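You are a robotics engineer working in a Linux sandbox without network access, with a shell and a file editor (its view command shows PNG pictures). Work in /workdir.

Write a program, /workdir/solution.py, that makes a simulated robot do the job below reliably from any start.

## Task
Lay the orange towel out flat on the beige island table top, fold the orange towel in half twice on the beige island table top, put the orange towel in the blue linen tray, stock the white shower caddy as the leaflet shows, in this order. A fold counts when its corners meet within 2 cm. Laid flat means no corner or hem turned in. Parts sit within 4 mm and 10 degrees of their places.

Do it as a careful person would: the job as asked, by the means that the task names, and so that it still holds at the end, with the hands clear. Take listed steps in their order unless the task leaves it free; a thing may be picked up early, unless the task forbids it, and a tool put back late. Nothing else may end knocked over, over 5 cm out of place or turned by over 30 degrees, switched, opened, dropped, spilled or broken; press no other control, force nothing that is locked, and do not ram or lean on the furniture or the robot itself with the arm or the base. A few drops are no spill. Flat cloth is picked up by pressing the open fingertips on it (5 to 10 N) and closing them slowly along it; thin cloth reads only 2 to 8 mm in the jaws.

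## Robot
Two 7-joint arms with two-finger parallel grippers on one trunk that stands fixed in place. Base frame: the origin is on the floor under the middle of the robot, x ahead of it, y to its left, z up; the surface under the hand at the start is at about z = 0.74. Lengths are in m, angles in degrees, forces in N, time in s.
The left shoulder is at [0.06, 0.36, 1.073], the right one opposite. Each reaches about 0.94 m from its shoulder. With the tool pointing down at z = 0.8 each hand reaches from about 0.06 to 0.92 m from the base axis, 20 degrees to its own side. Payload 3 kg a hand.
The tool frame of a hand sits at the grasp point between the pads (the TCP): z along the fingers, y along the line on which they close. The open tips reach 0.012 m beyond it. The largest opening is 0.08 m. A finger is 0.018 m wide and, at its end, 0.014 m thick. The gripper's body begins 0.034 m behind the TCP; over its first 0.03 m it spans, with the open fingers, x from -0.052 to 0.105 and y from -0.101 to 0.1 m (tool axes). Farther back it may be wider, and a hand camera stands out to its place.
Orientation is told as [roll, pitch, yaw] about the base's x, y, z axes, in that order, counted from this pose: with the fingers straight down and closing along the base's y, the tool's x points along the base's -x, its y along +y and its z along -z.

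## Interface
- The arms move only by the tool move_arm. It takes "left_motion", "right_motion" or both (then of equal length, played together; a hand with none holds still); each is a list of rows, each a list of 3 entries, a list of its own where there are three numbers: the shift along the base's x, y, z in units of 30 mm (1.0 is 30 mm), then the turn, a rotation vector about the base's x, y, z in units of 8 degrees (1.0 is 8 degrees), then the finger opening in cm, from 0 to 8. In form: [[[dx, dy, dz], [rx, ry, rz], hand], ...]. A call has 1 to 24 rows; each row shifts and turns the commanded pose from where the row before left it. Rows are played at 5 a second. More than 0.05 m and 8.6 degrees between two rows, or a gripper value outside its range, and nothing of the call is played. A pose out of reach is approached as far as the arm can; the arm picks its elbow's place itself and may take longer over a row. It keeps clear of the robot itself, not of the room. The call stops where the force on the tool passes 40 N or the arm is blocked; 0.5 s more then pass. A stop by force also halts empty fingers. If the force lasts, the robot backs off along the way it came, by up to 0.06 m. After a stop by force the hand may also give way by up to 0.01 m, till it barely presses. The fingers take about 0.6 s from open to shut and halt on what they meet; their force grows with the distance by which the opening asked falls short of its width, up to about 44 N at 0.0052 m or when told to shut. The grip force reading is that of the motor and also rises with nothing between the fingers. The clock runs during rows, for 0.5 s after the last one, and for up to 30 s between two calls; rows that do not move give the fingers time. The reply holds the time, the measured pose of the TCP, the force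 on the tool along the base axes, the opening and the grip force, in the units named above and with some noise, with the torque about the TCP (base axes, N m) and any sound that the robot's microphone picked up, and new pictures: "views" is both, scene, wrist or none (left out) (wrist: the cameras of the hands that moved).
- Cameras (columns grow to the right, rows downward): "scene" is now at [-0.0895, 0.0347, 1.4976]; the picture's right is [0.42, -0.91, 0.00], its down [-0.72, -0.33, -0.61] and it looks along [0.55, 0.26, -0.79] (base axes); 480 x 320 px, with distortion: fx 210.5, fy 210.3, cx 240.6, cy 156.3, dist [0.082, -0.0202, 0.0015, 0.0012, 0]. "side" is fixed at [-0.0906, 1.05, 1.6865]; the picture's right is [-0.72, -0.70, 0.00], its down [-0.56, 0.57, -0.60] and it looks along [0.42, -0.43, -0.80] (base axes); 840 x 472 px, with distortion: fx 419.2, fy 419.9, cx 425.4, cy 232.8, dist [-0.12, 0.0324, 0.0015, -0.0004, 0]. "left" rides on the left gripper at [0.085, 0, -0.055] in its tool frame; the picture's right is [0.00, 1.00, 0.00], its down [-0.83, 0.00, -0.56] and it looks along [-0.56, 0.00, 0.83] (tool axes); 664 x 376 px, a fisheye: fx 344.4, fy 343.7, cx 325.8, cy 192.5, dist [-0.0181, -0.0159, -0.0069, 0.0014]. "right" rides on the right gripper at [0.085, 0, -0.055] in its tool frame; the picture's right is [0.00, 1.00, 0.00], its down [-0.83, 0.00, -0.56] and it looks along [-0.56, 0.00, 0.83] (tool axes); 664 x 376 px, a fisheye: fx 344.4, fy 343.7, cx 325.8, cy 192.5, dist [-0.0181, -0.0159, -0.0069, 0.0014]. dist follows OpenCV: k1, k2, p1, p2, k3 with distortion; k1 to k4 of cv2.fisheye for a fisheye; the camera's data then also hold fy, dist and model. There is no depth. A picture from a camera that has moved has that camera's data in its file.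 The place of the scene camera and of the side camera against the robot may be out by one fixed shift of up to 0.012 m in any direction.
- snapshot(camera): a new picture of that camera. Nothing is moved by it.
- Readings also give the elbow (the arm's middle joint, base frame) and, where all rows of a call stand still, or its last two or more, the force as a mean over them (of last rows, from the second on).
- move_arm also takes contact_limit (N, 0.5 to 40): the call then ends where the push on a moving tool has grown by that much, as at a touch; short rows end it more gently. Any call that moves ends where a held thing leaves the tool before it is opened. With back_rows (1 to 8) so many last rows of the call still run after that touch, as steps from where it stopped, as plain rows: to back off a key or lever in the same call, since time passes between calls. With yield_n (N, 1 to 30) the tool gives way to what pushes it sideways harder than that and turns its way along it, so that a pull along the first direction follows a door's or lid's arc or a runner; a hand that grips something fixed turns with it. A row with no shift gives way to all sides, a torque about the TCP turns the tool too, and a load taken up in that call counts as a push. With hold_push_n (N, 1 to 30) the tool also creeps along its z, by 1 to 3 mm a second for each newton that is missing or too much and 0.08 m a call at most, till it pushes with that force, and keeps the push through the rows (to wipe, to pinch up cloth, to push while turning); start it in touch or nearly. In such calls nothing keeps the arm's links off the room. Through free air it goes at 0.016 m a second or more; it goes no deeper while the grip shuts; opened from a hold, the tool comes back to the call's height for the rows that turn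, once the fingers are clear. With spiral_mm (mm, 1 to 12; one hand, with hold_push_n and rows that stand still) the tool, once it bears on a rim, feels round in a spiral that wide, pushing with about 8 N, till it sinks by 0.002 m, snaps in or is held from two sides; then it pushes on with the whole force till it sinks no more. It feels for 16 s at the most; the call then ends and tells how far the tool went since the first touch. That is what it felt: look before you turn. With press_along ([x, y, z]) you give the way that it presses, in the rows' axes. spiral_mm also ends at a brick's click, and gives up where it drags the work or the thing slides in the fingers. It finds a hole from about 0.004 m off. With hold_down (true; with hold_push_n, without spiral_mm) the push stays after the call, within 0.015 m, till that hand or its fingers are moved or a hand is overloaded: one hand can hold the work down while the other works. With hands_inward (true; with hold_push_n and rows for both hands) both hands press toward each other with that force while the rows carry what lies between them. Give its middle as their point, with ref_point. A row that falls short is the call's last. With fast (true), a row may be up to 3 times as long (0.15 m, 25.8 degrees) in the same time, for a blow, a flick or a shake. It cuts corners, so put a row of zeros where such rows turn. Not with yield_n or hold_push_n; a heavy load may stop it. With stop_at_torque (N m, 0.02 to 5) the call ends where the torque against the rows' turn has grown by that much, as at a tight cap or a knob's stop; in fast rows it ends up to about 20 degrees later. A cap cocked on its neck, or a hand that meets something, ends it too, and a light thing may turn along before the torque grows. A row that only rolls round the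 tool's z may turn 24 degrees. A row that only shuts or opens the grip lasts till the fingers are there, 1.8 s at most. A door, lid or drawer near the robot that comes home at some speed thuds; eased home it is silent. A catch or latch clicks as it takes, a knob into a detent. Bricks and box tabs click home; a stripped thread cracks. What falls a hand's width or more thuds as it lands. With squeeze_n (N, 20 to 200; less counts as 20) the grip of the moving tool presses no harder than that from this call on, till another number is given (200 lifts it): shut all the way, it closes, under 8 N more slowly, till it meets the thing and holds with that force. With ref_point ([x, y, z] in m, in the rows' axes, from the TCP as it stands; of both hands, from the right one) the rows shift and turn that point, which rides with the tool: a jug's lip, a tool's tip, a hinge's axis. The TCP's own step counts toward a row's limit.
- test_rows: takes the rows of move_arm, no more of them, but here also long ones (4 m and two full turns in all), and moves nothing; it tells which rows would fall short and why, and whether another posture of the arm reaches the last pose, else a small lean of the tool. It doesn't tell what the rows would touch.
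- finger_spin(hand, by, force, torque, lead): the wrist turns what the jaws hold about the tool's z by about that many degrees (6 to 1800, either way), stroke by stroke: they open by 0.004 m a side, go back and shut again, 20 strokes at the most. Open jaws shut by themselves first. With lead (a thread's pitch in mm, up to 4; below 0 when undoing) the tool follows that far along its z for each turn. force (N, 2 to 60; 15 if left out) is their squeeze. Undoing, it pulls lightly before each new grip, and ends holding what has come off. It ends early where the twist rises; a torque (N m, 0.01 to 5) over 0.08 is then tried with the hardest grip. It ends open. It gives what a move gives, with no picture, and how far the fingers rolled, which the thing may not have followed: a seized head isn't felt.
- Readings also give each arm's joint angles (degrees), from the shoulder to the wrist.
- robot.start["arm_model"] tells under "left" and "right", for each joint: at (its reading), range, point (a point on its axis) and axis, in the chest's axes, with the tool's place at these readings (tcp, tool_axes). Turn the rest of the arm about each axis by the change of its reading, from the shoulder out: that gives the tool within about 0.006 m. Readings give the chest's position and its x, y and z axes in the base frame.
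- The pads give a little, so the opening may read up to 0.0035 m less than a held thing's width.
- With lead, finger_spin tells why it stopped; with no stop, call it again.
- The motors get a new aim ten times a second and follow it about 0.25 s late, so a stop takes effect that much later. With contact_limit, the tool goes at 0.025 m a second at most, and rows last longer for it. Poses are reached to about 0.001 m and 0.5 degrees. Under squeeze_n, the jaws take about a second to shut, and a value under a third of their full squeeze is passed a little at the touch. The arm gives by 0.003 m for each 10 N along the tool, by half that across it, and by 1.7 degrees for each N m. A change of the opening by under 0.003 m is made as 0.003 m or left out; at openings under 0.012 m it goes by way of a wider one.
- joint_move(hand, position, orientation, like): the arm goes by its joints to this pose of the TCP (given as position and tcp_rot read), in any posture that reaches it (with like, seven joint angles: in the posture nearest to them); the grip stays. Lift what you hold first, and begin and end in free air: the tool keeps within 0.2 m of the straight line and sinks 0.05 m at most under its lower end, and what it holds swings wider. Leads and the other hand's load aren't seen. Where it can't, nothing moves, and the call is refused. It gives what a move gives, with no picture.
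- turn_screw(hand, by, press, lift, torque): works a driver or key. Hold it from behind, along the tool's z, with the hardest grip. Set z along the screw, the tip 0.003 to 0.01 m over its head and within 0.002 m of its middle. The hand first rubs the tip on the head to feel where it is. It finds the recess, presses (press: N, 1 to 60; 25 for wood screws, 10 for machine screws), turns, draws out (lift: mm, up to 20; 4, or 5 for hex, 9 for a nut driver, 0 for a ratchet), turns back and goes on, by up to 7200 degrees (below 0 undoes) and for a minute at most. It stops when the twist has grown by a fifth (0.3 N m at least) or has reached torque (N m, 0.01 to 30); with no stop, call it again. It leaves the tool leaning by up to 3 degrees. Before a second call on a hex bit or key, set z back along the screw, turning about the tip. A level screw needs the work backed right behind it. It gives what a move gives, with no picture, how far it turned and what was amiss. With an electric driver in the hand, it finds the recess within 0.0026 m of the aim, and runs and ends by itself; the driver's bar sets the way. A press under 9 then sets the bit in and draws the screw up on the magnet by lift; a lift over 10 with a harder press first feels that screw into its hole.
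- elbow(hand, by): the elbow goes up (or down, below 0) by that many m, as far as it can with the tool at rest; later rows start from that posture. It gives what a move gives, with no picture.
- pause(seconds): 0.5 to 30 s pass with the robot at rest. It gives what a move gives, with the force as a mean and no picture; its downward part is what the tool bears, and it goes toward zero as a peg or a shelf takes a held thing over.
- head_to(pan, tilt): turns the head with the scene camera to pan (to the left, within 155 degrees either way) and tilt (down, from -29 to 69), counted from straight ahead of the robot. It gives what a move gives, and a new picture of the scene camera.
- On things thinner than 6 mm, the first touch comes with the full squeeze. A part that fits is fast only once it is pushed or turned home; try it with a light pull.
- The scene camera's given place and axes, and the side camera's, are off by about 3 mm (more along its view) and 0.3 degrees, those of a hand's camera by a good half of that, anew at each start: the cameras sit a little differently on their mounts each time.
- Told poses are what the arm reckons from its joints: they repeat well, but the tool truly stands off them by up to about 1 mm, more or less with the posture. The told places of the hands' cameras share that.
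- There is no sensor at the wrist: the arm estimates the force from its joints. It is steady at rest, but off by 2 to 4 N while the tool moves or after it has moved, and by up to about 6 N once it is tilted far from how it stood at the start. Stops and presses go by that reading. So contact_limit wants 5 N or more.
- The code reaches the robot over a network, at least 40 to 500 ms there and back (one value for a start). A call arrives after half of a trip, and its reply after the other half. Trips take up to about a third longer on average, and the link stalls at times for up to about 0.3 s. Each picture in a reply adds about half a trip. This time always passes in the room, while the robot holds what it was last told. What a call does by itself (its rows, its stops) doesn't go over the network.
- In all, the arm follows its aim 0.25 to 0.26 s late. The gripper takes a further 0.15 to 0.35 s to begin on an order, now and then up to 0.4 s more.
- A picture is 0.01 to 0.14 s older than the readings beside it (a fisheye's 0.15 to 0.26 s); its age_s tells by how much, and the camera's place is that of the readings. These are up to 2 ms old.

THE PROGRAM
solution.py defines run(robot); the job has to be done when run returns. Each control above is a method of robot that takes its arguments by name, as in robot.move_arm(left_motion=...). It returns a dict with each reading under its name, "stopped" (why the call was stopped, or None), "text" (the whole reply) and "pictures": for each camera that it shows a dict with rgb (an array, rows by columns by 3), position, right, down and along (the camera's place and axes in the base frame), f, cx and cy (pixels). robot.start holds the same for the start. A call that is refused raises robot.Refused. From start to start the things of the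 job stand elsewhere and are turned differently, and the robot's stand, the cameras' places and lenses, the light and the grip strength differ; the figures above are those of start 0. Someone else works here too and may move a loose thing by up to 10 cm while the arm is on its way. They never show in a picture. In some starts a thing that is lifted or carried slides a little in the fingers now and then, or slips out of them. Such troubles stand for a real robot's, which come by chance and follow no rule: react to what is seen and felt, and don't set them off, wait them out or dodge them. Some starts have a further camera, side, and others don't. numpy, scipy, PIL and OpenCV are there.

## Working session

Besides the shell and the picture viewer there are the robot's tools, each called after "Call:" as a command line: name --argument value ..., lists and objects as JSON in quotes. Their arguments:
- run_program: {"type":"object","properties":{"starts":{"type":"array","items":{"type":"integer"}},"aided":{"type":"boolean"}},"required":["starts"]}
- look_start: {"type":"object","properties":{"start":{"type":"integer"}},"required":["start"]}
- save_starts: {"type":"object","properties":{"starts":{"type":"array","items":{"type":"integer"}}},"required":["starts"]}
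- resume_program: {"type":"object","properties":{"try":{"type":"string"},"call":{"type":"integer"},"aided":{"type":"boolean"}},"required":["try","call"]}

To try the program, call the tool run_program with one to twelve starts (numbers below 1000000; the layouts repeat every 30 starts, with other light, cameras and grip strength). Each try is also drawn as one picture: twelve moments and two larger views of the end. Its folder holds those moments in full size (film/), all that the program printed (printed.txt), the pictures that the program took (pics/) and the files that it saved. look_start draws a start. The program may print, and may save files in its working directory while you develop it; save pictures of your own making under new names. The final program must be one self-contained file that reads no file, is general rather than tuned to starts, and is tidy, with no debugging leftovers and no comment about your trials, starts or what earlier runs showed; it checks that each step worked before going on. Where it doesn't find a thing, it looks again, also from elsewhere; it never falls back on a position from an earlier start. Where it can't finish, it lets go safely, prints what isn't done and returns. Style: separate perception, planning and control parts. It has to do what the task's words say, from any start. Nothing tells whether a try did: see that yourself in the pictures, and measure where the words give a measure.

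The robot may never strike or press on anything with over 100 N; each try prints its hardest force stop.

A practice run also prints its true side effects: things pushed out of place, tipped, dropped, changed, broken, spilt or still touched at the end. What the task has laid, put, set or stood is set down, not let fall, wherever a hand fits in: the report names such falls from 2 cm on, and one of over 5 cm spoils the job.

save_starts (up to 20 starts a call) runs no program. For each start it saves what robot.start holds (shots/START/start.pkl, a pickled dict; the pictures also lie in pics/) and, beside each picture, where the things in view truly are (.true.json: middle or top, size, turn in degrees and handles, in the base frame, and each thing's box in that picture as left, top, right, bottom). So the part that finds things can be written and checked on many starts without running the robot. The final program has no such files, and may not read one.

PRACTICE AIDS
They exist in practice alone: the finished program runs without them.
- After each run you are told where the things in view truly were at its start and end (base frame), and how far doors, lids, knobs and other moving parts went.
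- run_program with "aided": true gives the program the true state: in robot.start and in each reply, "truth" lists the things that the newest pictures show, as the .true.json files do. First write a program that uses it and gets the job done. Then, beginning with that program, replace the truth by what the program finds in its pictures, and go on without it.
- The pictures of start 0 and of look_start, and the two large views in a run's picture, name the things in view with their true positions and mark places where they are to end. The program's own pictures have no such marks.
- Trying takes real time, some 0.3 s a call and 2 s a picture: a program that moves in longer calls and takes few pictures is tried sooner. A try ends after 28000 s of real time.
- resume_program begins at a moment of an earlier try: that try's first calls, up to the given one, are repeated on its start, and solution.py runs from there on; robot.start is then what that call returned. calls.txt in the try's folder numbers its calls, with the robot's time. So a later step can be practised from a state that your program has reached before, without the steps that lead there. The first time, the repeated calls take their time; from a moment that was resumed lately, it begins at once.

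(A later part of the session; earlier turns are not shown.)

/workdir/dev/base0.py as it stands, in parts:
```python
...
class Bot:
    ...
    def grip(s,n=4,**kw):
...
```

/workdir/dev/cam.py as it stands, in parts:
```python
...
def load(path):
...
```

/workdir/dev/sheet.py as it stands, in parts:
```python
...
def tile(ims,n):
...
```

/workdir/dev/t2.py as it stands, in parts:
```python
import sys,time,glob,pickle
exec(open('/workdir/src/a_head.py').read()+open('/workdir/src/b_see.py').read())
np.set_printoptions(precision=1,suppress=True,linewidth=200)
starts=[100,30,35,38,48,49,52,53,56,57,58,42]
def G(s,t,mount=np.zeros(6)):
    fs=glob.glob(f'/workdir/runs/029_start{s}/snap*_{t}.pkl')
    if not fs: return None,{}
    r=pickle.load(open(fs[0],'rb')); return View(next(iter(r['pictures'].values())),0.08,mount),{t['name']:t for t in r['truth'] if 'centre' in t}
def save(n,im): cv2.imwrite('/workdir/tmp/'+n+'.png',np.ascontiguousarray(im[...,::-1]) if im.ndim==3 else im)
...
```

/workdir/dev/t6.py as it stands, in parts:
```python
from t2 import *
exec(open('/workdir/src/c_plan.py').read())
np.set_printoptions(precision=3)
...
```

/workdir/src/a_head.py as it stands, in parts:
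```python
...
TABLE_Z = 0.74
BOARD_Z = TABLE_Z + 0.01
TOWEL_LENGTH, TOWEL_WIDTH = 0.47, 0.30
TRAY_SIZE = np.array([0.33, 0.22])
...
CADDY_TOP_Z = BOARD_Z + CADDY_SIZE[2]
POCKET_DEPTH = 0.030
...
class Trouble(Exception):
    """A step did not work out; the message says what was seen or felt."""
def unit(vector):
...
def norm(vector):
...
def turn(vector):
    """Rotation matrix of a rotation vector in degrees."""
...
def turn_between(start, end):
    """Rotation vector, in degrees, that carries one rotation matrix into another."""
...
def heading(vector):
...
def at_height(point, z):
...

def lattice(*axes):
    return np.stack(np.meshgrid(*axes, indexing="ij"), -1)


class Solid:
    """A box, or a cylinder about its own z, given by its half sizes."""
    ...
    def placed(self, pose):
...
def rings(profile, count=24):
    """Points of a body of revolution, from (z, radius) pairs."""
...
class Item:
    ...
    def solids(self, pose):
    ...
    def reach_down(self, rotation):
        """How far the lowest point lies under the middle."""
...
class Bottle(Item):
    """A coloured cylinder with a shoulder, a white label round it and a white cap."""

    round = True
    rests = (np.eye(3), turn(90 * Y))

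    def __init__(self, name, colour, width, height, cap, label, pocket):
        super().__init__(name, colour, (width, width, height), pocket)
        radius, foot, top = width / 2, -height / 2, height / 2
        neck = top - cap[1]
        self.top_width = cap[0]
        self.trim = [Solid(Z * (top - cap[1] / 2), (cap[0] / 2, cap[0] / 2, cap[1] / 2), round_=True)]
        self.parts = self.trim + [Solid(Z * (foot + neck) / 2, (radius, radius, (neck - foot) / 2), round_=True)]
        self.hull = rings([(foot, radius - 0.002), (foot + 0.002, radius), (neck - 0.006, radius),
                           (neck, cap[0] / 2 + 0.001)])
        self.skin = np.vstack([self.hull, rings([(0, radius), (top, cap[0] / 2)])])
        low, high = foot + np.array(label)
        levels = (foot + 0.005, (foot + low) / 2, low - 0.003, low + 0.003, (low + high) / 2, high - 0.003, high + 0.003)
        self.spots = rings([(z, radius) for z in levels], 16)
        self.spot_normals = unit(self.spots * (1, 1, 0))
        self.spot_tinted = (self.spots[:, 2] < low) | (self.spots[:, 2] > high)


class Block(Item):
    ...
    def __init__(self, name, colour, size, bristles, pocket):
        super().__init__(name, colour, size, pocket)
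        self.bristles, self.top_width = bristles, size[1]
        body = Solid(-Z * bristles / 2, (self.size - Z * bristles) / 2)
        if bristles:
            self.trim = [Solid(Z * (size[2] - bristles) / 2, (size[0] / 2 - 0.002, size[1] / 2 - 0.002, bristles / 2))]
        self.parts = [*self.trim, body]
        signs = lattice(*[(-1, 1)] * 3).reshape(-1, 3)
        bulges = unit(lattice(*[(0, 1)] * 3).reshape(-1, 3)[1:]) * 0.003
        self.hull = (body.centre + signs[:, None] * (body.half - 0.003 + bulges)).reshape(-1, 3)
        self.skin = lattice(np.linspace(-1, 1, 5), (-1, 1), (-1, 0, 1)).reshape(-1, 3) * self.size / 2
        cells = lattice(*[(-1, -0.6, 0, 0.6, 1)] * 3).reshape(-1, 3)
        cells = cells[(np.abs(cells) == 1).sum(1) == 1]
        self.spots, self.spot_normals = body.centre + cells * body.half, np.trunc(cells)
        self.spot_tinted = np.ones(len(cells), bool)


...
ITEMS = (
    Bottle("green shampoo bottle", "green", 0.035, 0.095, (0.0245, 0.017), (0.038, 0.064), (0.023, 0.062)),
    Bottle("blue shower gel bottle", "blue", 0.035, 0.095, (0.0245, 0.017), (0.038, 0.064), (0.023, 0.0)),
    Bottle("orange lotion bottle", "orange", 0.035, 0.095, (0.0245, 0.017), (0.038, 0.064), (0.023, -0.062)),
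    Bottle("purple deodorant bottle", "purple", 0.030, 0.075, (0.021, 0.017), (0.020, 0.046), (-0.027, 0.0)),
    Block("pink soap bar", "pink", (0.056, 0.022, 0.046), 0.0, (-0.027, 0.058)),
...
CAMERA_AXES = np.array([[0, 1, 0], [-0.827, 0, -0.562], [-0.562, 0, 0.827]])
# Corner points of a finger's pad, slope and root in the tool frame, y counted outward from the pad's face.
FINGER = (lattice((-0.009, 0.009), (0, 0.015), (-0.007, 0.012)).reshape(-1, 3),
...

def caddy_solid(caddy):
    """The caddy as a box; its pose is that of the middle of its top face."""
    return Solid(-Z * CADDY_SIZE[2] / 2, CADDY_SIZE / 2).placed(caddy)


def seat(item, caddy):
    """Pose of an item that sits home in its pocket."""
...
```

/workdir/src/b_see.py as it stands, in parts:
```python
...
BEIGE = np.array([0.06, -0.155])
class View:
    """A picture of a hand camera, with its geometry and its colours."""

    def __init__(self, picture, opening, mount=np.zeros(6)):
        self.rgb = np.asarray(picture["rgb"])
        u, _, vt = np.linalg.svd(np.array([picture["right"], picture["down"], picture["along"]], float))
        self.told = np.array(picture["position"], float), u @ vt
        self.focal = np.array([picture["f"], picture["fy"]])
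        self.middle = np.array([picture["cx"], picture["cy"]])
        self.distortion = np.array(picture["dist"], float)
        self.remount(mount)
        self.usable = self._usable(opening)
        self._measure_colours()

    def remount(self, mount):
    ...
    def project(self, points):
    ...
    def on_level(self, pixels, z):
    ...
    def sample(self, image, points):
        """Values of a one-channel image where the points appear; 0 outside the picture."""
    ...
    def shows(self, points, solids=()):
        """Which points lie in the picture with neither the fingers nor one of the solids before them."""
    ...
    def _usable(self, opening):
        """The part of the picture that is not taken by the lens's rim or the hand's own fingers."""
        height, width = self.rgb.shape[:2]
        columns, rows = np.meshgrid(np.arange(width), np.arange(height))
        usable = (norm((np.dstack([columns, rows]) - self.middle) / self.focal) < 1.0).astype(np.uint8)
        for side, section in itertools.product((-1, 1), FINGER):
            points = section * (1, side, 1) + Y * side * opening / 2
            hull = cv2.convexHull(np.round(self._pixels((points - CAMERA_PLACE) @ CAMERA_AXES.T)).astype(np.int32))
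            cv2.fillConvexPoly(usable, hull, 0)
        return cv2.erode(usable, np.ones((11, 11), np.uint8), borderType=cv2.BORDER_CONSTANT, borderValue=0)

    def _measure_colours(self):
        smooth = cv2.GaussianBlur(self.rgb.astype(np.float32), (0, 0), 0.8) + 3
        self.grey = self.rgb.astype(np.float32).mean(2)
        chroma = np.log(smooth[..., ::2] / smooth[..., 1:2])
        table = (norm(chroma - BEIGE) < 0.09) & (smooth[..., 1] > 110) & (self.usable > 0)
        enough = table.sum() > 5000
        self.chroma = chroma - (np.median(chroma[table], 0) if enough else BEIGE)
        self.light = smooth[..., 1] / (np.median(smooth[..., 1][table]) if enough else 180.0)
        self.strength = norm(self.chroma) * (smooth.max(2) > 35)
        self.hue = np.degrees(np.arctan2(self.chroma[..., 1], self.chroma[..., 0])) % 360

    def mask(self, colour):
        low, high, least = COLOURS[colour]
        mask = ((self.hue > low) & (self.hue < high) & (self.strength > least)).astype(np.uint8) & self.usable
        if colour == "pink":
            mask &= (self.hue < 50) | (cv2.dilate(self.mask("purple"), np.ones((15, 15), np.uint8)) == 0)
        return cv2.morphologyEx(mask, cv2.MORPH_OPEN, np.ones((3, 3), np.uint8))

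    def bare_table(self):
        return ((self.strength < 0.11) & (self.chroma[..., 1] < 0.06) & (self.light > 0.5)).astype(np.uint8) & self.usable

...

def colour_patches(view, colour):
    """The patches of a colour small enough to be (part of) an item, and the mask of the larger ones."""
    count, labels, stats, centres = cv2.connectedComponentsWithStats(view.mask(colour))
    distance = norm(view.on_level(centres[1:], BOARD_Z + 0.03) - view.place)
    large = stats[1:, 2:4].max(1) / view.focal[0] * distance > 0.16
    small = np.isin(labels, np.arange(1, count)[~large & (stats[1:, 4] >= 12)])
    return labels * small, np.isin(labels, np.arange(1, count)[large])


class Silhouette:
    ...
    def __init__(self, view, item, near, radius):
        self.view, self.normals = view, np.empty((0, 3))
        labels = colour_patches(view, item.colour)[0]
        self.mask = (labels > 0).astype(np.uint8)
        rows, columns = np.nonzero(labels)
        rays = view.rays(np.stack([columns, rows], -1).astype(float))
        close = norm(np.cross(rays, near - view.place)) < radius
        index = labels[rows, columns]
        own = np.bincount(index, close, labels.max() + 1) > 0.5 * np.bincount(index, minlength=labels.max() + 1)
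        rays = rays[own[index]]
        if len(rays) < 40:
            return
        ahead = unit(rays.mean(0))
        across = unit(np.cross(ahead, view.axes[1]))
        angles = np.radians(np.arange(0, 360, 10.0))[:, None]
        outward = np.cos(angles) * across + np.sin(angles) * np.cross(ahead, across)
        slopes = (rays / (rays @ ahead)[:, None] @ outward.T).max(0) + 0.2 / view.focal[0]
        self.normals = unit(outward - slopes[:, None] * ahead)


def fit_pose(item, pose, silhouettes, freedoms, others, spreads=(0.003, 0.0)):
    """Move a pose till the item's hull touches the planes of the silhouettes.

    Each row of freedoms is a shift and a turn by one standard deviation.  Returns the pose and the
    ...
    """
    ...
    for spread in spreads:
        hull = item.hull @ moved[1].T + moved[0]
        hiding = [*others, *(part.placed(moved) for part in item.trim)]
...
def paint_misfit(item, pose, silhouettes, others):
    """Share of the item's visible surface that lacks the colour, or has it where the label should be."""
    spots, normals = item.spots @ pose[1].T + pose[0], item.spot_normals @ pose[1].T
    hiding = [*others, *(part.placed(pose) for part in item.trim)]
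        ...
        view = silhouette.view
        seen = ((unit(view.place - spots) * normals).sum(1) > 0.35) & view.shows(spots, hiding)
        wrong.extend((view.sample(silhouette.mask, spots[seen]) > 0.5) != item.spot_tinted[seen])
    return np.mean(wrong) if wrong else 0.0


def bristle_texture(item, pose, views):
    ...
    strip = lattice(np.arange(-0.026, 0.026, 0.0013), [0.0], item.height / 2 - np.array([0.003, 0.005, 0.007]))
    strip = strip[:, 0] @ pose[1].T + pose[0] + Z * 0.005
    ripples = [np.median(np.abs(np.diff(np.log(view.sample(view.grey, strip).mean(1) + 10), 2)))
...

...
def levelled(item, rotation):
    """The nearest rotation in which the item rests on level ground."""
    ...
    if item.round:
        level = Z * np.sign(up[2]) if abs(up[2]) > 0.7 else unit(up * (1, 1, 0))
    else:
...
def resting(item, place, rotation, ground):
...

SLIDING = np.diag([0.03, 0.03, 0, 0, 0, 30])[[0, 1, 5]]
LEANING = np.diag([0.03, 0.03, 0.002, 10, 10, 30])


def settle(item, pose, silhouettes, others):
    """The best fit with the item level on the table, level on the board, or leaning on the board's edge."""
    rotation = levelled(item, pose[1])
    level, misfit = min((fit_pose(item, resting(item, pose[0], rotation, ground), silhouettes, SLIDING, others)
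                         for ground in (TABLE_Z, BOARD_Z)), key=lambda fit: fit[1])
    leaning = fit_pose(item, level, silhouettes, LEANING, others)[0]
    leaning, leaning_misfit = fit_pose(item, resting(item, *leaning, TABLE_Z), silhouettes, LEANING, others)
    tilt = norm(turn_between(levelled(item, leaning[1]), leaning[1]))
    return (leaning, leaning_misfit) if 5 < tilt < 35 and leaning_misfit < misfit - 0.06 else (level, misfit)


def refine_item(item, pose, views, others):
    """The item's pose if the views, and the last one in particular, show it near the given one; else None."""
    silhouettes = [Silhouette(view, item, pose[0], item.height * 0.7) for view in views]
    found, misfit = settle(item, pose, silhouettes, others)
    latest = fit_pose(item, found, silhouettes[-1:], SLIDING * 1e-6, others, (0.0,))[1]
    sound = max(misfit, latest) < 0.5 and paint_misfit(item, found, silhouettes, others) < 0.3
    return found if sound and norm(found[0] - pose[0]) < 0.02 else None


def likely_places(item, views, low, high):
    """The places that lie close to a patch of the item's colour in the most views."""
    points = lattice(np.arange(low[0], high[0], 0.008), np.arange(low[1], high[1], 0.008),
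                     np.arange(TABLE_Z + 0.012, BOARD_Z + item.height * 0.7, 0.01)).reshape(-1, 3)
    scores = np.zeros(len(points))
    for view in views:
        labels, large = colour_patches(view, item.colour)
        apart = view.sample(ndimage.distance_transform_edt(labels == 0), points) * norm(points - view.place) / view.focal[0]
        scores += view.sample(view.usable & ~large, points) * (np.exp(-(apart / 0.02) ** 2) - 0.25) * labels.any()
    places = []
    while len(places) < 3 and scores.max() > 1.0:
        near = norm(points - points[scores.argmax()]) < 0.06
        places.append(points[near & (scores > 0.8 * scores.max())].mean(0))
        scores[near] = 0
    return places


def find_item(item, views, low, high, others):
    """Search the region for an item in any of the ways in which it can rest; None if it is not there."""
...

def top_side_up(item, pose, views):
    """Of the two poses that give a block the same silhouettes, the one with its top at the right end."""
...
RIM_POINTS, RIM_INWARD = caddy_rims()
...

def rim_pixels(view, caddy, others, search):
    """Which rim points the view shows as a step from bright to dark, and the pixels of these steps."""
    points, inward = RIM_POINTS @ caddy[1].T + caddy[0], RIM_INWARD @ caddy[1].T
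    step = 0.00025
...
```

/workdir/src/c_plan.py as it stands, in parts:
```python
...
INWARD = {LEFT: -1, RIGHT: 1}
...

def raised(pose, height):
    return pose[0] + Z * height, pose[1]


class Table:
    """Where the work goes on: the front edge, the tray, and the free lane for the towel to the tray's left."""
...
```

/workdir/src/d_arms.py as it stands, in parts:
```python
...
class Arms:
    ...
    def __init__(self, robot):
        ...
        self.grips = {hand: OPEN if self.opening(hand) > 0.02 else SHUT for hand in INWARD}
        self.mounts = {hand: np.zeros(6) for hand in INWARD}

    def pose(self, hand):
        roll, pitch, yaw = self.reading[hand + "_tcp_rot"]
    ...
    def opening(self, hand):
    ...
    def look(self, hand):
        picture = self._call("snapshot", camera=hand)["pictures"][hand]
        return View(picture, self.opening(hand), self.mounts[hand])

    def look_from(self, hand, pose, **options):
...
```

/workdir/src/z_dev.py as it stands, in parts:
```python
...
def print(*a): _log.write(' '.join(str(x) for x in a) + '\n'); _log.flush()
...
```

View /workdir/start0/pics/000_side.png

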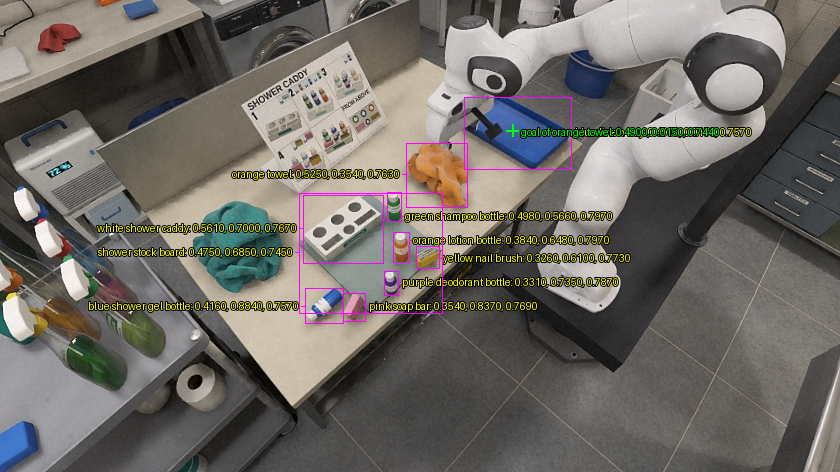

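```bash
cd /workdir && ls shots/0 shots/0/pics && python - <<'E'
import json,glob,numpy as np
for s in range(30):
    T={}
    for f in glob.glob(f'shots/{s}/pics/*.true.json'):
        j=json.load(open(f)); j=j if isinstance(j,list) else j.get('things',j)
        for t in j:
            if 'centre' in t: T[t['name']]=t
    if s==0: print(T['pink soap bar'],T['blue shower gel bottle'])
    c=T.get('white shower caddy'); o=np.array(c['centre'])-[0.561,0.7,0.767] if c else 0
    print(s, np.round(o,2)[:2] if c else None, ' '.join(f"{n[:3]}({(np.array(t['centre'])-o)[0]*1e3:.0f},{(np.array(t['centre'])-o)[1]*1e3:.0f},{t['centre'][2]*1e3:.0f},t{t['tilt']:.0f},y{t['yaw']:.0f})" for n,t in sorted(T.items()) if n.split()[-1] in('bottle','bar','brush')))
E
```

```text
shots/0:
pics
start.pkl

shots/0/pics:
000_left.json
000_left.png
000_left.true.json
000_right.json
000_right.png
000_right.true.json
000_scene.json
000_scene.png
000_scene.true.json
000_side.json
000_side.png
000_side.true.json
{'name': 'pink soap bar', 'centre': [0.354, 0.837, 0.769], 'size': [0.056, 0.022, 0.046], 'yaw': -70.0, 'tilt': 12, 'foot_top_z': [0.74, 0.798], 'box': [614, 63, 662, 112]} {'name': 'blue shower gel bottle', 'centre': [0.416, 0.884, 0.757], 'size': [0.035, 0.035, 0.095], 'yaw': -179.0, 'tilt': 90, 'foot_top_z': [0.733, 0.781], 'box': [615, 109, 660, 145]}
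0 [0. 0.] blu(416,884,757,t90,y-179) gre(498,566,797,t0,y-45) ora(384,648,797,t0,y-7) pin(354,837,769,t12,y-70) pur(331,735,787,t0,y111) yel(326,610,773,t0,y-104)
1 None blu(476,881,758,t90,y-2) gre(423,556,797,t0,y-176) ora(394,755,797,t0,y113) pin(420,616,773,t0,y-14) pur(337,517,755,t90,y0) yel(327,707,773,t0,y-178)
2 None blu(456,769,797,t0,y116) gre(527,485,757,t90,y-3) ora(520,767,797,t0,y-173) pin(362,787,770,t16,y-149) pur(399,695,787,t0,y-162) yel(452,641,773,t0,y-172)
3 [0. 0.] blu(431,747,797,t0,y-24) gre(351,721,797,t0,y-75) ora(503,479,758,t90,y-178) pin(332,651,773,t0,y-56) pur(376,573,787,t0,y-136) yel(402,656,773,t0,y-95)
4 None blu(435,852,797,t0,y-100) gre(462,766,797,t0,y119) ora(336,657,797,t0,y-77) pin(440,675,773,t0,y-173) pur(500,616,787,t0,y29) yel(350,744,773,t0,y-84)
5 None blu(496,739,797,t0,y13) gre(488,880,758,t90,y2) ora(417,559,797,t0,y-154) pin(359,707,770,t14,y-170) pur(530,516,755,t90,y169) yel(526,667,773,t0,y112)
6 [0. 0.] blu(462,744,797,t0,y25) gre(443,562,797,t0,y-111) ora(477,682,797,t0,y-159) pin(336,734,773,t0,y149) pur(385,606,787,t0,y9) yel(449,622,773,t0,y12)
7 [ 0.15 -0.35] blu(453,808,797,t0,y-134) gre(411,737,797,t0,y29) ora(467,706,797,t0,y-178) pin(344,788,773,t0,y30) pur(346,513,755,t90,y0) yel(346,662,773,t0,y126)
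8 [ 0.05 -0.05] blu(406,878,757,t90,y180) gre(420,567,797,t0,y19) ora(452,731,797,t0,y180) pin(287,792,751,t90,y-108) pur(333,608,787,t0,y-50) yel(377,699,773,t0,y-3)
9 [0. 0.] blu(458,748,797,t0,y-146) gre(402,560,797,t0,y-127) ora(524,557,797,t0,y98) pin(367,800,773,t0,y-93) pur(430,685,787,t0,y18) yel(379,633,773,t0,y-162)
10 None blu(527,764,797,t0,y76) gre(628,509,797,t0,y13) ora(475,615,797,t0,y151) pin(451,717,773,t0,y-15) pur(535,553,787,t0,y34) yel(427,548,773,t0,y-139)
11 None blu(450,634,797,t0,y-125) gre(539,497,758,t90,y2) ora(336,642,797,t0,y137) pin(330,567,773,t0,y155) pur(421,721,787,t0,y135) yel(488,790,773,t0,y-92)
12 [0. 0.] blu(407,805,797,t0,y135) gre(463,575,797,t0,y26) ora(409,719,797,t0,y89) pin(288,803,751,t90,y86) pur(470,665,787,t0,y-30) yel(352,594,773,t0,y-143)
13 [0.   0.05] blu(402,806,797,t0,y-54) gre(380,743,797,t0,y38) ora(432,613,797,t0,y37) pin(507,563,773,t0,y-29) pur(425,514,755,t90,y8) yel(345,667,773,t0,y58)
14 [0. 0.] blu(416,774,797,t0,y-171) gre(499,562,797,t0,y62) ora(320,495,758,t90,y177) pin(352,754,773,t0,y106) pur(413,625,787,t0,y60) yel(402,709,773,t0,y89)
15 None blu(441,811,797,t0,y52) gre(431,609,797,t0,y-112) ora(445,720,797,t0,y-118) pin(334,787,773,t0,y175) pur(537,564,787,t0,y123) yel(365,673,773,t0,y-90)
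16 None blu(465,805,797,t0,y-69) gre(432,558,797,t0,y152) ora(460,710,797,t0,y-121) pin(346,766,773,t0,y95) pur(507,565,787,t0,y-83) yel(381,655,773,t0,y15)
17 [0.05 0.  ] blu(429,882,758,t90,y2) gre(441,639,797,t0,y99) ora(458,726,797,t0,y114) pin(370,786,773,t0,y-10) pur(352,516,755,t90,y-178) yel(347,693,773,t0,y-67)
18 [ 0.05 -0.05] blu(371,681,797,t0,y-79) gre(443,557,797,t0,y-105) ora(434,651,797,t0,y26) pin(327,746,773,t0,y-47) pur(330,606,787,t0,y13) yel(348,855,750,t90,y46)
19 [0. 0.] blu(463,886,757,t90,y0) gre(475,614,797,t0,y-62) ora(344,760,797,t0,y-110) pin(384,591,773,t0,y-101) pur(496,517,755,t90,y180) yel(306,600,769,t13,y3)
20 None blu(429,683,797,t0,y109) gre(463,539,797,t0,y169) ora(524,545,797,t0,y-7) pin(379,756,773,t0,y137) pur(449,621,787,t0,y4) yel(378,605,773,t0,y-34)
21 [ 0.05 -0.1 ] blu(427,748,797,t0,y158) gre(453,631,797,t0,y-172) ora(445,688,797,t0,y-90) pin(375,611,773,t0,y10) pur(381,692,787,t0,y-25) yel(435,834,769,t13,y55)
22 [ 0.15 -0.35] blu(393,807,797,t0,y-114) gre(489,557,797,t0,y-10) ora(418,688,797,t0,y-61) pin(313,820,770,t17,y148) pur(471,711,787,t0,y174) yel(354,631,773,t0,y-173)
23 None blu(550,696,797,t0,y58) gre(444,447,758,t90,y0) ora(455,684,797,t0,y-27) pin(518,795,751,t90,y7) pur(452,620,787,t0,y-118) yel(437,753,773,t0,y157)
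24 [ 0.05 -0.05] blu(462,485,758,t90,y-3) gre(438,690,797,t0,y103) ora(377,749,797,t0,y20) pin(359,814,773,t0,y176) pur(384,569,787,t0,y11) yel(359,649,773,t0,y153)
25 [0. 0.] blu(416,807,797,t0,y-167) gre(500,567,797,t0,y-157) ora(473,679,797,t0,y-166) pin(359,745,773,t0,y145) pur(389,593,787,t0,y20) yel(292,657,750,t90,y-77)
26 [ 0.15 -0.35] blu(330,691,797,t0,y5) gre(447,669,797,t0,y-8) ora(334,636,797,t0,y70) pin(455,745,773,t0,y67) pur(391,708,787,t0,y78) yel(334,521,750,t90,y173)
27 [ 0.15 -0.35] blu(415,761,797,t0,y-61) gre(470,579,797,t0,y-59) ora(446,661,797,t0,y179) pin(472,838,769,t12,y65) pur(354,560,787,t0,y96) yel(287,662,750,t90,y53)
28 [0. 0.] blu(476,771,797,t0,y171) gre(471,567,797,t0,y38) ora(412,670,797,t0,y135) pin(380,806,773,t0,y174) pur(395,511,755,t90,y-177) yel(309,732,770,t14,y6)
29 [ 0.15 -0.35] blu(482,570,797,t0,y169) gre(421,559,797,t0,y139) ora(416,689,797,t0,y54) pin(398,801,773,t0,y-99) pur(470,648,787,t0,y8) yel(289,627,750,t90,y-87)
```

```bash
cd /workdir/dev && cat > t8.py <<'E'
from t2 import *
from sheet import tile
np.set_printoptions(precision=3)
for s in starts[:8]:
    out=[]
    for f in sorted(glob.glob(f'/workdir/runs/029_start{s}/snap*left*.pkl'))[::2]:
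        r=pickle.load(open(f,'rb')); v=View(r['pictures']['left'],0.08)
        sm=cv2.GaussianBlur(v.rgb.astype(np.float32),(0,0),0.8)+3; ch=np.log(sm[...,::2]/sm[...,1:2])
        t=(norm(ch-BEIGE)<0.09)&(sm[...,1]>110)&(v.usable>0)
        out.append(f"{t.sum()//1000}k{(np.median(ch[t],0)*100).round().astype(int).tolist()}{np.median(sm[...,1][t]):.0f}")
    print(s,' '.join(out).replace(', ',','))
ims=[]
for s,t in ((38,'pin0'),(38,'pin70'),(42,'pin0'),(30,'pin70'),(48,'yel0'),(30,'yel70')):
    v,T=G(s,t)
    if v: ims.append(v.rgb[::-1,::-1])
save('a',tile(ims,3))
E
python t8.py
```

```text
100 92k[5,-16]170 98k[4,-15]168 73k[5,-16]165 101k[4,-16]151 112k[4,-16]164 64k[4,-15]185 75k[5,-16]163 79k[5,-16]160 93k[5,-16]167
30 96k[5,-15]192 99k[5,-15]190 79k[5,-15]190 108k[5,-15]174 125k[5,-15]201 74k[5,-15]189 76k[5,-16]162 93k[5,-15]192 92k[5,-15]183 104k[5,-15]202
35 91k[3,-11]210 95k[3,-11]208 74k[3,-12]209 107k[3,-12]204 115k[3,-12]212 48k[3,-13]200 66k[3,-13]196 95k[3,-12]205 101k[3,-12]194 81k[3,-12]195
38 104k[10,-20]170 122k[9,-19]175 105k[10,-19]165 139k[10,-19]170 135k[10,-20]160 64k[10,-19]173 88k[9,-19]161 114k[10,-19]183 119k[10,-20]174 102k[10,-19]169
48 94k[6,-16]178 102k[5,-15]179 76k[6,-16]187 109k[6,-16]171 121k[6,-16]187 59k[5,-16]177 81k[5,-15]184 96k[6,-16]172 99k[6,-17]181
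49 113k[9,-15]207 109k[9,-16]189 83k[9,-16]176 107k[9,-16]177 121k[9,-16]193 95k[9,-16]190 92k[9,-16]192 102k[9,-16]203 90k[9,-16]208 126k[9,-17]188
52 104k[7,-13]189 106k[7,-13]207 76k[7,-14]187 105k[7,-14]190 115k[7,-14]190 63k[7,-13]203 66k[7,-14]174 86k[7,-13]201 94k[7,-14]194
53 98k[10,-16]179 103k[9,-16]160 84k[9,-16]168 129k[9,-17]165 127k[10,-17]151 104k[9,-16]180 71k[9,-17]164 89k[10,-17]158 108k[10,-17]158 98k[9,-16]178
```

View /workdir/tmp/a.png

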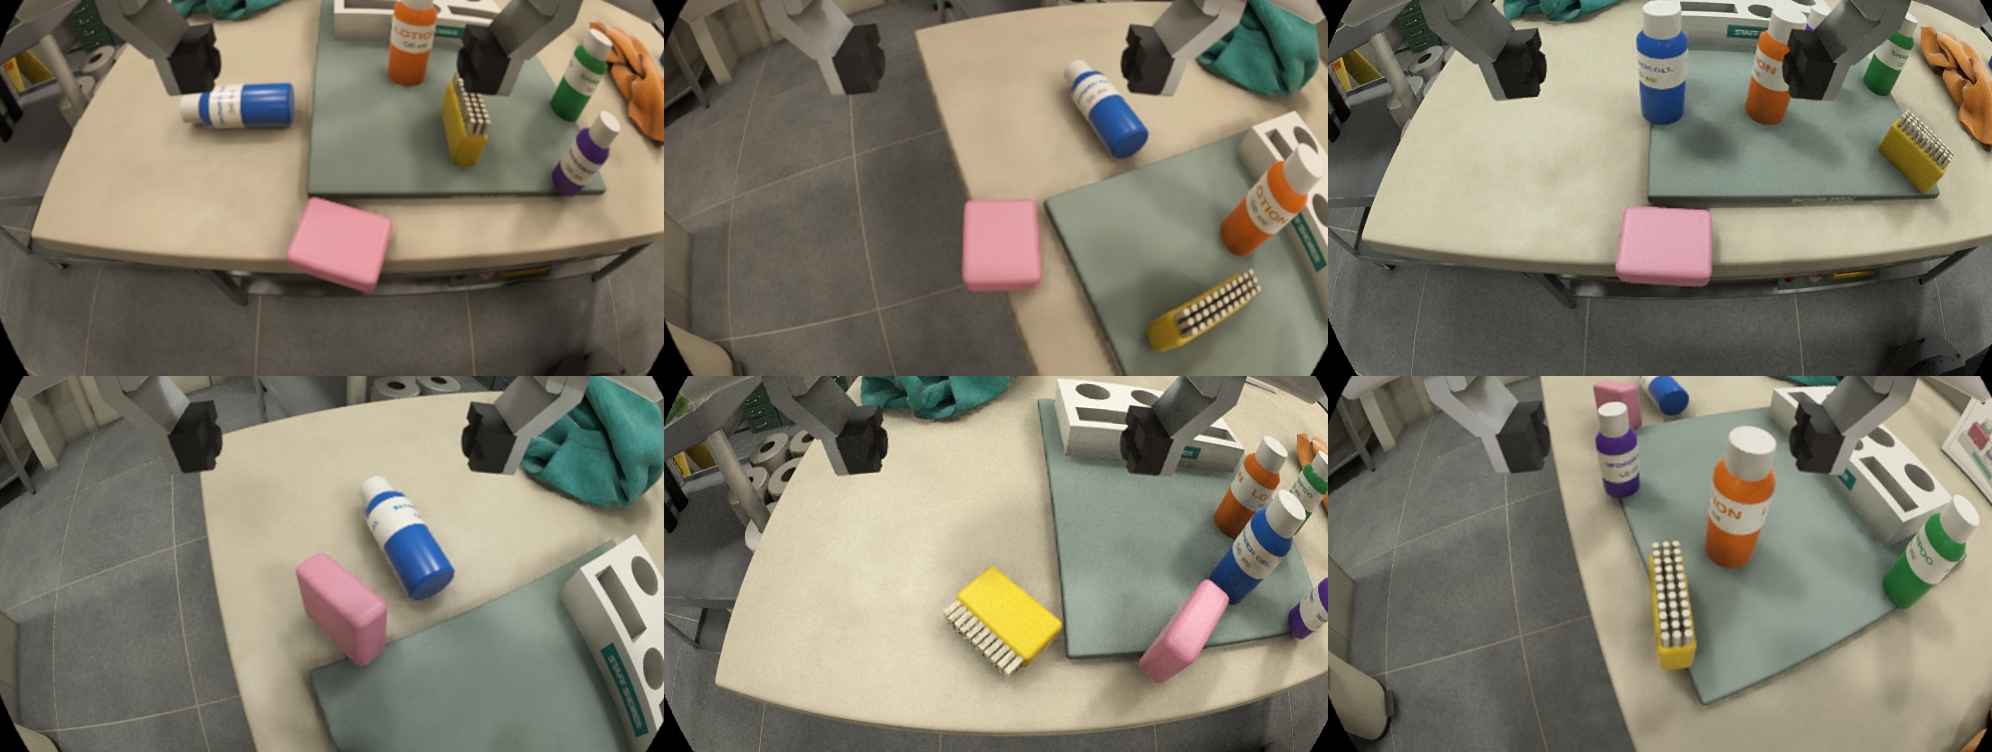

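```bash
cd /workdir && cp -r src tmp/src_v1 && python - <<'E'
import re
def sub(f,a,b,n=1):
    s=open(f).read(); assert s.count(a)>=1,(f,a); open(f,'w').write(s.replace(a,b) if n==0 else s.replace(a,b,n))
A='src/a_head.py'; B='src/b_see.py'
sub(A,'BOARD_Z = TABLE_Z + 0.01\n','BOARD_SIZE = np.array([0.30, 0.26, 0.01])\nBOARD_Z = TABLE_Z + BOARD_SIZE[2]\n')
sub(A,'''def lattice(*axes):''','''def compose(outer, inner):
    """The pose, told in the frame of the outer one, in the frame that the outer one is told in."""
    return outer[0] + outer[1] @ inner[0], outer[1] @ inner[1]


def inverse(pose):
    return -pose[1].T @ pose[0], pose[1].T


def carried(points, pose):
    return points @ pose[1].T + pose[0]


def raised(pose, height):
    return pose[0] + Z * height, pose[1]


def lattice(*axes):''')
sub('src/c_plan.py','''def raised(pose, height):
    return pose[0] + Z * height, pose[1]


''','')
sub(A,'''    rests = (np.eye(3), turn(90 * Y))
''','''    rests = (np.eye(3), turn(90 * Y))
    symmetries = [turn(angle * Z) for angle in range(0, 360, 15)]
''')
sub(A,'''        self.parts = [*self.trim, body]
''','''        self.parts = [*self.trim, body]
        self.symmetries = [turn(180 * axis) for axis in (0 * Z, Z, X, Y)[:2 if bristles else 4]]
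''')
s=open(A).read(); i=s.index("# Corner points of a finger's pad"); j=s.index('def caddy_solid')
s=s[:i]+'''

def frustum(*ends):
    """The corners, in the tool frame, of a part between two rectangles, each given as (z, x range, y range)."""
    return np.array([lattice(xs, ys, [z])[:, :, 0] for z, xs, ys in ends])


# A finger's pad, slope and root, with y counted outward from the pad's face.
FINGER = (frustum((0.012, (-0.009, 0.009), (0, 0.014)), (-0.007, (-0.009, 0.009), (0, 0.016))),
          frustum((-0.005, (-0.0105, 0.0105), (0.008, 0.016)), (-0.022, (-0.0105, 0.0105), (0.010, 0.027))),
          frustum((-0.022, (-0.0105, 0.0105), (0.008, 0.027)), (-0.034, (-0.0105, 0.0105), (0.008, 0.027))))
# The gripper's nose and body, its plug, the camera, the camera's bracket, the flange and the wrist.
HAND = (frustum((-0.034, (-0.02, 0.02), (-0.1, 0.1)), (-0.05, (-0.032, 0.032), (-0.102, 0.102))),
        frustum((-0.05, (-0.032, 0.032), (-0.102, 0.102)), (-0.1, (-0.032, 0.032), (-0.102, 0.102))),
        frustum((-0.043, (-0.052, -0.03), (-0.02, 0.02)), (-0.1, (-0.052, -0.03), (-0.02, 0.02))),
        frustum((-0.04, (0.07, 0.105), (-0.025, 0.025)), (-0.09, (0.07, 0.115), (-0.025, 0.025))),
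        frustum((-0.07, (0.03, 0.07), (-0.02, 0.02)), (-0.1, (0.03, 0.07), (-0.02, 0.02))))
WRIST = rings([(z, 0.056) for z in np.arange(-0.1, -0.17, -0.012)] + [(-0.17, 0.1), (-0.207, 0.138), (-0.24, 0.138)], 30)


'''+s[j:]
s=s.replace("# The gripper's nose and body, its plug, the camera, the camera's bracket, the flange and the wrist.","# The gripper's nose, body and plug, the camera and its bracket; then the flange and the room for the wrist.")
open(A,'w').write(s)

sub(B,"points = section * (1, side, 1) + Y * side * opening / 2","points = section.reshape(-1, 3) * (1, side, 1) + Y * side * opening / 2")
sub(B,"def __init__(self, picture, opening, mount=np.zeros(6)):","def __init__(self, picture, opening, mount=np.zeros(6), tone=None):")
sub(B,"        self._measure_colours()\n","        self._measure_colours(tone)\n")
s=open(B).read(); i=s.index("    def _measure_colours"); j=s.index("        self.strength = norm")
s=s[:i]+'''    def _measure_colours(self, tone):
        """Count the colours from the table's; where little of it shows, from the tone that it had before."""
        smooth = cv2.GaussianBlur(self.rgb.astype(np.float32), (0, 0), 0.8) + 3
        self.grey = self.rgb.astype(np.float32).mean(2)
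        chroma = np.log(smooth[..., ::2] / smooth[..., 1:2])
        self.tone = tone or (BEIGE, 180.0)
        table = (norm(chroma - self.tone[0]) < (0.05 if tone else 0.09)) & (smooth[..., 1] > 110) & (self.usable > 0)
        if table.sum() > 20000:
            self.tone = np.median(chroma[table], 0), np.median(smooth[..., 1][table])
        self.chroma, self.light = chroma - self.tone[0], smooth[..., 1] / self.tone[1]
'''+s[j:]
s=s.replace('''.astype(np.uint8) & self.usable


class Plan:''','''.astype(np.uint8) & self.usable

    def bare_board(self):
        return ((np.abs(self.hue - 152) < 22) & (np.abs(self.strength - 0.17) < 0.07) & (self.light > 0.4)) * self.usable


class Plan:''')
i=s.index("def colour_patches"); j=s.index("        if len(rays) < 40:")
s=s[:i]+'''def colour_patches(view, colour, distance=None):
    """The patches of a colour small enough to be (part of) an item, and the mask of the larger ones."""
    count, labels, stats, centres = cv2.connectedComponentsWithStats(view.mask(colour))
    distance = distance or norm(view.on_level(centres[1:], BOARD_Z + 0.03) - view.place)
    large = stats[1:, 2:4].max(1) / view.focal[0] * distance > 0.16
    small = np.isin(labels, np.arange(1, count)[~large & (stats[1:, 4] >= 12)])
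    return labels * small, np.isin(labels, np.arange(1, count)[large])


class Silhouette:
    """An item's coloured part in one view, as planes through the camera that touch it all round.

    It is made of the patches that lie mostly within a margin of where the given points appear.
    """

    def __init__(self, view, item, points, margin):
        self.view, self.normals = view, np.empty((0, 3))
        distance = norm(points.mean(0) - view.place)
        labels, self.merged = colour_patches(view, item.colour, distance)
        self.mask = (labels > 0).astype(np.uint8)
        outside = np.ones(labels.shape, np.uint8)
        hull = cv2.convexHull(np.round(view.project(points)).astype(np.int32))
        cv2.drawContours(outside, [hull], -1, 0, cv2.FILLED)
        close = cv2.distanceTransform(outside, cv2.DIST_L2, 3) < margin / distance * view.focal[0]
        index = labels.ravel()
        own = np.bincount(index, close.ravel()) > 0.6 * np.bincount(index)
        rows, columns = np.nonzero(own[labels] & (labels > 0))
        rays = view.rays(np.stack([columns, rows], -1).astype(float))
'''+s[j:]
s=s.replace("seen = ((unit(view.place - spots) * normals).sum(1) > 0.35) & view.shows(spots, hiding)\n",
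"seen = ((unit(view.place - spots) * normals).sum(1) > 0.35) & view.shows(spots, hiding)\n        seen &= view.sample(silhouette.merged.view(np.uint8), spots) < 0.5\n")
s=s.replace("hull = item.hull @ moved[1].T + moved[0]","hull = carried(item.hull, moved)").replace("item.spots @ pose[1].T + pose[0]","carried(item.spots, pose)").replace("strip[:, 0] @ pose[1].T + pose[0]","carried(strip[:, 0], pose)").replace("RIM_POINTS @ caddy[1].T + caddy[0]","carried(RIM_POINTS, caddy)")
s=s.replace("level = Z * np.sign(up[2]) if abs(up[2]) > 0.7 else unit(up * (1, 1, 0))","level = Z if up[2] > 0.7 else unit(up * (1, 1, 0))")
i=s.index("SLIDING = np.diag"); j=s.index("def likely_places")
s=s[:i]+'''SLIDING = np.diag([0.03, 0.03, 0, 0, 0, 30])[[0, 1, 5]]
LEANING = np.diag([0.03, 0.03, 0.002, 10, 10, 30])
SINKING = np.diag([0.001, 0.001, 0.02, 1.5, 1.5, 1.0])
SLIPPING = np.diag([0.004, 0.0005, 0.004, 1.0, 6.0, 1.5])


def settle(item, pose, silhouettes, others, grounds):
    """The best fit with the item level on one of the grounds, or leaning on the board's edge."""
    rotation = levelled(item, pose[1])
    level, misfit = min((fit_pose(item, resting(item, pose[0], rotation, ground), silhouettes, SLIDING, others)
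                         for ground in grounds), key=lambda fit: fit[1])
    leaning = fit_pose(item, level, silhouettes, LEANING, others)[0]
    leaning, leaning_misfit = fit_pose(item, resting(item, *leaning, TABLE_Z), silhouettes, LEANING, others)
    tilt = norm(turn_between(levelled(item, leaning[1]), leaning[1]))
    proof = 0.06 if not item.round and abs(rotation[2, 1]) < 0.5 else 0.2
    return (leaning, leaning_misfit) if 5 < tilt < 35 and leaning_misfit < misfit - proof else (level, misfit)


def silhouettes_at(item, pose, views, margin=0.015):
    return [Silhouette(view, item, carried(item.skin, pose), margin) for view in views]


def refine_item(item, pose, views, others):
    """The item's pose if the views, and the last one in particular, show it near the given one; else None."""
    silhouettes = silhouettes_at(item, pose, views)
    ground = pose[0][2] - item.reach_down(pose[1])
    found, misfit = settle(item, pose, silhouettes, others, (TABLE_Z, BOARD_Z) if ground < BOARD_Z + 0.002 else (ground,))
    sound = misfit < 0.55 and max(paint_misfit(item, found, some, others) for some in (silhouettes, silhouettes[-1:])) < 0.3
    return found if sound and norm(found[0] - pose[0]) < 0.02 else None


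def has_left(item, pose, view, others):
    """Whether the view has the item's place in plain sight, and the item is not there."""
    spots = carried(item.spots[item.spot_tinted], pose)
    return view.shows(spots, others).mean() > 0.8 and view.sample(view.mask(item.colour), spots).mean() < 0.15


def held_pose(item, pose, grip, view, others):
    """The pose of the item between the fingers, from about where it should be; None if it does not show there."""
    freedoms = np.hstack([SLIPPING[:, :3] @ grip[1].T, SLIPPING[:, 3:] @ grip[1].T])
    silhouettes = silhouettes_at(item, pose, [view], 0.02)
    found, misfit = fit_pose(item, pose, silhouettes, freedoms, others, (0.006, 0.002, 0.0))
    return found if misfit < 0.55 else None


def height_in_pocket(item, caddy, views, others):
    """How far the item stands above its seat; None if the views do not show it in its pocket."""
    home = seat(item, caddy)
    silhouettes = silhouettes_at(item, raised(home, 0.01), views, 0.02)
    fits = [fit_pose(item, raised(home, height), silhouettes, SINKING, others) for height in (0.0, 0.015)]
    found, misfit = min(fits, key=lambda fit: fit[1] + paint_misfit(item, fit[0], silhouettes, others))
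    return found[0][2] - home[0][2] if misfit < 0.6 and norm((found[0] - home[0])[:2]) < 0.005 else None


'''+s[j:]
i=s.index("def find_item"); j=s.index("def top_side_up")
s=s[:i]+'''def find_item(item, views, low, high, others, grounds):
    """Search the region for an item in any of the ways in which it can rest; returns the misfit and the pose."""
    best = 0.75, None
    for place in likely_places(item, views, low, high):
        silhouettes = [Silhouette(view, item, place[None], item.height * 0.9) for view in views]
        if sum(len(silhouette.normals) > 0 for silhouette in silhouettes) < 2:
            continue
        fits = []
        for rest, ground in itertools.product(item.rests, grounds(place)[1:]):
            for yaw in range(0, 180 if not item.round else 360 if rest[2, 2] < 0.5 else 1, 45):
                start = resting(item, place, turn(yaw * Z) @ rest, ground)
                pose, misfit = fit_pose(item, start, silhouettes, SLIDING, others, (0.012, 0.003))
                fits.append((misfit + paint_misfit(item, pose, silhouettes, others), pose))
        for _, start in sorted(fits, key=lambda fit: fit[0])[:3]:
            silhouettes = silhouettes_at(item, start, views)
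            pose, misfit = settle(item, start, silhouettes, others, grounds(start[0]))
            misfit += paint_misfit(item, pose, silhouettes, others)
            if misfit < best[0]:
                best = misfit, pose if item.round else top_side_up(item, pose, views)
        if best[0] < 0.3:
            break
    return best


def find_items(items, views, low, high, caddy, fixed):
    """The poses of those items that show.  The poorly fitting ones are sought again, with the others hiding them."""
    def grounds(place):
        on_caddy = caddy_solid(caddy).distance(at_height(place, CADDY_TOP_Z)) < 0.015
        return (TABLE_Z, BOARD_Z) + (CADDY_TOP_Z - POCKET_DEPTH, CADDY_TOP_Z) * bool(on_caddy)

    fits = {item: (np.inf, None) for item in items}
    for good_enough in (0.0, 0.3):
        for item in sorted(items, key=lambda each: fits[each][0]):
            if fits[item][0] > good_enough:
                others = [solid for other, (misfit, pose) in fits.items() if other is not item and misfit < 0.6
                          for solid in other.solids(pose)]
                fits[item] = find_item(item, views, low, high, fixed + others, grounds)
    return {item: pose for item, (_, pose) in fits.items() if pose is not None}


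'''+s[j:]
i=s.index("def rim_pixels")
s=s[:i]+'''def find_board(views, caddy):
    """The board that the caddy stands on, square to it, as a solid."""
    plan = Plan((-0.32, -0.32), (0.32, 0.32), 0.002, 0.0)
    plan.points = carried(plan.points, (at_height(caddy[0], BOARD_Z), caddy[1]))
    votes = plan.share(views, View.bare_board)[0] - plan.share(views, View.bare_table)[0]
    votes[caddy_solid(caddy).distance(plan.points) < 0.005] = 1
    template = np.ones(np.round(BOARD_SIZE[:2] / plan.step).astype(int), np.float32)
    _, score, _, cell = cv2.minMaxLoc(cv2.matchTemplate(votes.astype(np.float32), template, cv2.TM_CCORR))
    if score < 0.3 * template.size:
        raise Trouble("the board under the caddy does not show")
    middle = at_height(plan.place(cell) + (BOARD_SIZE[:2] - plan.step) / 2, BOARD_Z - BOARD_SIZE[2] / 2 - CADDY_TOP_Z)
    return Solid(middle, BOARD_SIZE / 2).placed(caddy)


def free_spots(views, low, high):
    """Places on the table, and how far from each the views show nothing but bare table."""
    plan = Plan(low, high, 0.005, TABLE_Z)
    share, seen = plan.share(views, View.bare_table)
    bare = np.pad(ndimage.median_filter((share * seen > 0.9) & (share > 0.3), 3), 1)
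    radii = ndimage.distance_transform_edt(bare)[1:-1, 1:-1] * plan.step
    return plan.points[::4, ::4].reshape(-1, 3), radii[::4, ::4].ravel()


'''+s[i:]
open(B,'w').write(s)
D='src/d_arms.py'
sub(D,"        self.mounts = {hand: np.zeros(6) for hand in INWARD}\n","        self.mounts = {hand: np.zeros(6) for hand in INWARD}\n        self.tones = dict.fromkeys(INWARD)\n")
sub(D,"        return View(picture, self.opening(hand), self.mounts[hand])\n","        view = View(picture, self.opening(hand), self.mounts[hand], self.tones[hand])\n        self.tones[hand] = view.tone if view.tone[0] is not BEIGE else None\n        return view\n")
E
cat > dev/t3.py <<'E'
from t2 import *
mounts=pickle.load(open('/workdir/tmp/mounts.pkl','rb'))
def desc(it,p):
    up=p[1][:,2]; tilt=np.degrees(np.arccos(np.clip(up[2],-1,1))); return f't{tilt:.0f} '+(f'up{heading(up):.0f}' if tilt>45 else '')+('' if it.round else f' y{heading(p[1][:,0]):.1f}')
for s in (starts if len(sys.argv)<2 else map(int,sys.argv[1:])):
    cad,m=mounts[s]; T={}; V={}
    for t in ['over']+[f'survey{i}' for i in range(4)]: V[t],t2=G(s,t,m); T.update(t2)
    c=np.array(T['white shower caddy']['centre']); o=c-[0.561,0.7,0.767]; bias=(cad[0]-c)*[1,1,0]
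    vs=list(V.values()); t0=time.time(); b=find_board(vs,cad); pts,rad=free_spots(vs,o+[0.25,0.15,0],o+[0.8,1.1,0]); t1=time.time()
    P=find_items(ITEMS,vs,o+[0.25,0.35,0],o+[0.7,1.05,0],cad,[caddy_solid(cad)])
    k=np.where(pts[:,1]-o[1]>0.6,rad,0).argmax()
    print('==',s,'board',(b.centre-T['shower stock board']['centre'])*1e3,'spot',(pts[k]-o)*1e3,rad[k]*1e3,f'{t1-t0:.1f}s {time.time()-t1:.1f}s')
    for it in ITEMS:
        p=P.get(it); t=T[it.name]
        if p is None: print('  ',it.colour,'NOT FOUND',t['centre'],t['tilt']); continue
        others=[caddy_solid(cad)]+[x for j in P if j is not it for x in j.solids(P[j])]
        vs=[v for v in (G(s,it.colour[:3]+str(y),m)[0] for y in (70,0)) if v]
        if len(vs)<2: vs=[V['survey2'],V['survey3']]+vs
        q=refine_item(it,p,vs,others)
        tl=lambda p: np.degrees(np.arccos(np.clip(p[1][2,2],-1,1)))
        if q is None or norm(p[0]-t['centre']-bias)>0.003 or norm(q[0]-t['centre']-bias)>0.0015 or abs(tl(q)-t['tilt'])>2 or abs(tl(p)-t['tilt'])>4:
          print(f'   {it.colour:7s}',(p[0]-t['centre']-bias)*1e3,desc(it,p),'| close',None if q is None else ((q[0]-t['centre']-bias)*1e3).round(1).tolist(),'' if q is None else desc(it,q),'| true',t['tilt'],t['yaw'] if t['tilt'] or not it.round else '')
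E
cd dev && (python t3.py 100 30 35 38 48 49 > ../tmp/o1 2>&1 & python t3.py 52 53 56 57 58 42 > ../tmp/o2 2>&1; wait; cat ../tmp/o1 ../tmp/o2)
```

```text
== 100 board [ 1.8 -0.1  0. ] spot [390. 990. 740.] 100.0 0.3s 10.9s
== 30 board [ 2.5 -1.   0. ] spot [510. 990. 740.] 96.17692030835671 0.2s 17.4s
   blue    [0.7 0.2 0.5] t90 up90 | close [1.5, 0.3, 0.5] t90 up90 | true 90 -179.0
   purple  [-0.7  0.1  0.5] t0  | close None  | true 0 
   pink    [-0.1  1.1 -6. ] t0  y109.0 | close [0.9, -0.0, -2.2] t11  y110.9 | true 12 -70.0
== 35 board [ 0.2 -0.4  0. ] spot [350. 990. 740.] 90.0 0.3s 21.6s
   pink    [-1.1 -0.4 -1. ] t13  y9.8 | close [0.5, 0.2, -2.5] t15  y9.7 | true 14 -170.0
== 38 board [ 2.6 -2.1  0. ] spot [510. 990. 740.] 94.86832980505139 0.4s 19.2s
   blue    [-0.2  0.5  0.5] t90 up91 | close [1.7, -0.5, 0.5] t90 up89 | true 90 180.0
== 48 board [0.7 0.1 0. ] spot [470. 970. 740.] 120.0 0.2s 9.6s
== 49 board [ 3.4 -0.9  0. ] spot [370. 990. 740.] 95.0 0.4s 13.7s
   blue    [1.5 0.4 0.5] t90 up87 | close [1.7, 0.2, 0.5] t90 up89 | true 90 0.0
   purple  [ 1.9 -0.3  0. ] t90 up-89 | close [1.4, -0.6, 0.0] t90 up-89 | true 90 -180.0
== 52 board [ 0.3 -0.1  0. ] spot [470. 970. 740.] 119.26860441876563 0.4s 13.2s
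   purple  [1.2 0.  0.5] t0  | close None  | true 0 
   pink    [-0.7 -0.1 -0.6] t19  y-33.3 | close [1.1, -0.6, -1.7] t16  y-31.5 | true 17 148.0
== 53 board [ 1.7 -0.3  0. ] spot [490. 970. 740.] 102.95630140987001 0.3s 12.5s
   purple NOT FOUND [0.452, 0.62, 0.787] 0
== 56 board [2.4 2.9 0. ] spot [450. 950. 740.] 141.4213562373095 0.2s 14.1s
   pink    [ 0.6 -0.4 -2.6] t98 up68 y-98.5 | close [0.5, 0.8, -3.1] t97 up66 y-108.1 | true 0 67.0
== 57 board [0.2 0.7 0. ] spot [390. 970. 740.] 120.0 0.3s 13.3s
   pink    [ 1.   1.5 -6. ] t0  y67.6 | close [1.7, 0.2, -3.8] t11  y65.1 | true 12 65.0
== 58 board [ 0.6 -0.4  0. ] spot [450. 950. 740.] 123.49089035228468 0.4s 20.5s
   yellow  [-0.9  0.2 -1. ] t13  y-174.3 | close [0.1, 0.1, -1.5] t16  y-173.7 | true 14 6.0
== 42 board [ 1.4 -0.4  0. ] spot [470. 970. 740.] 111.8033988749895 0.3s 18.3s
```

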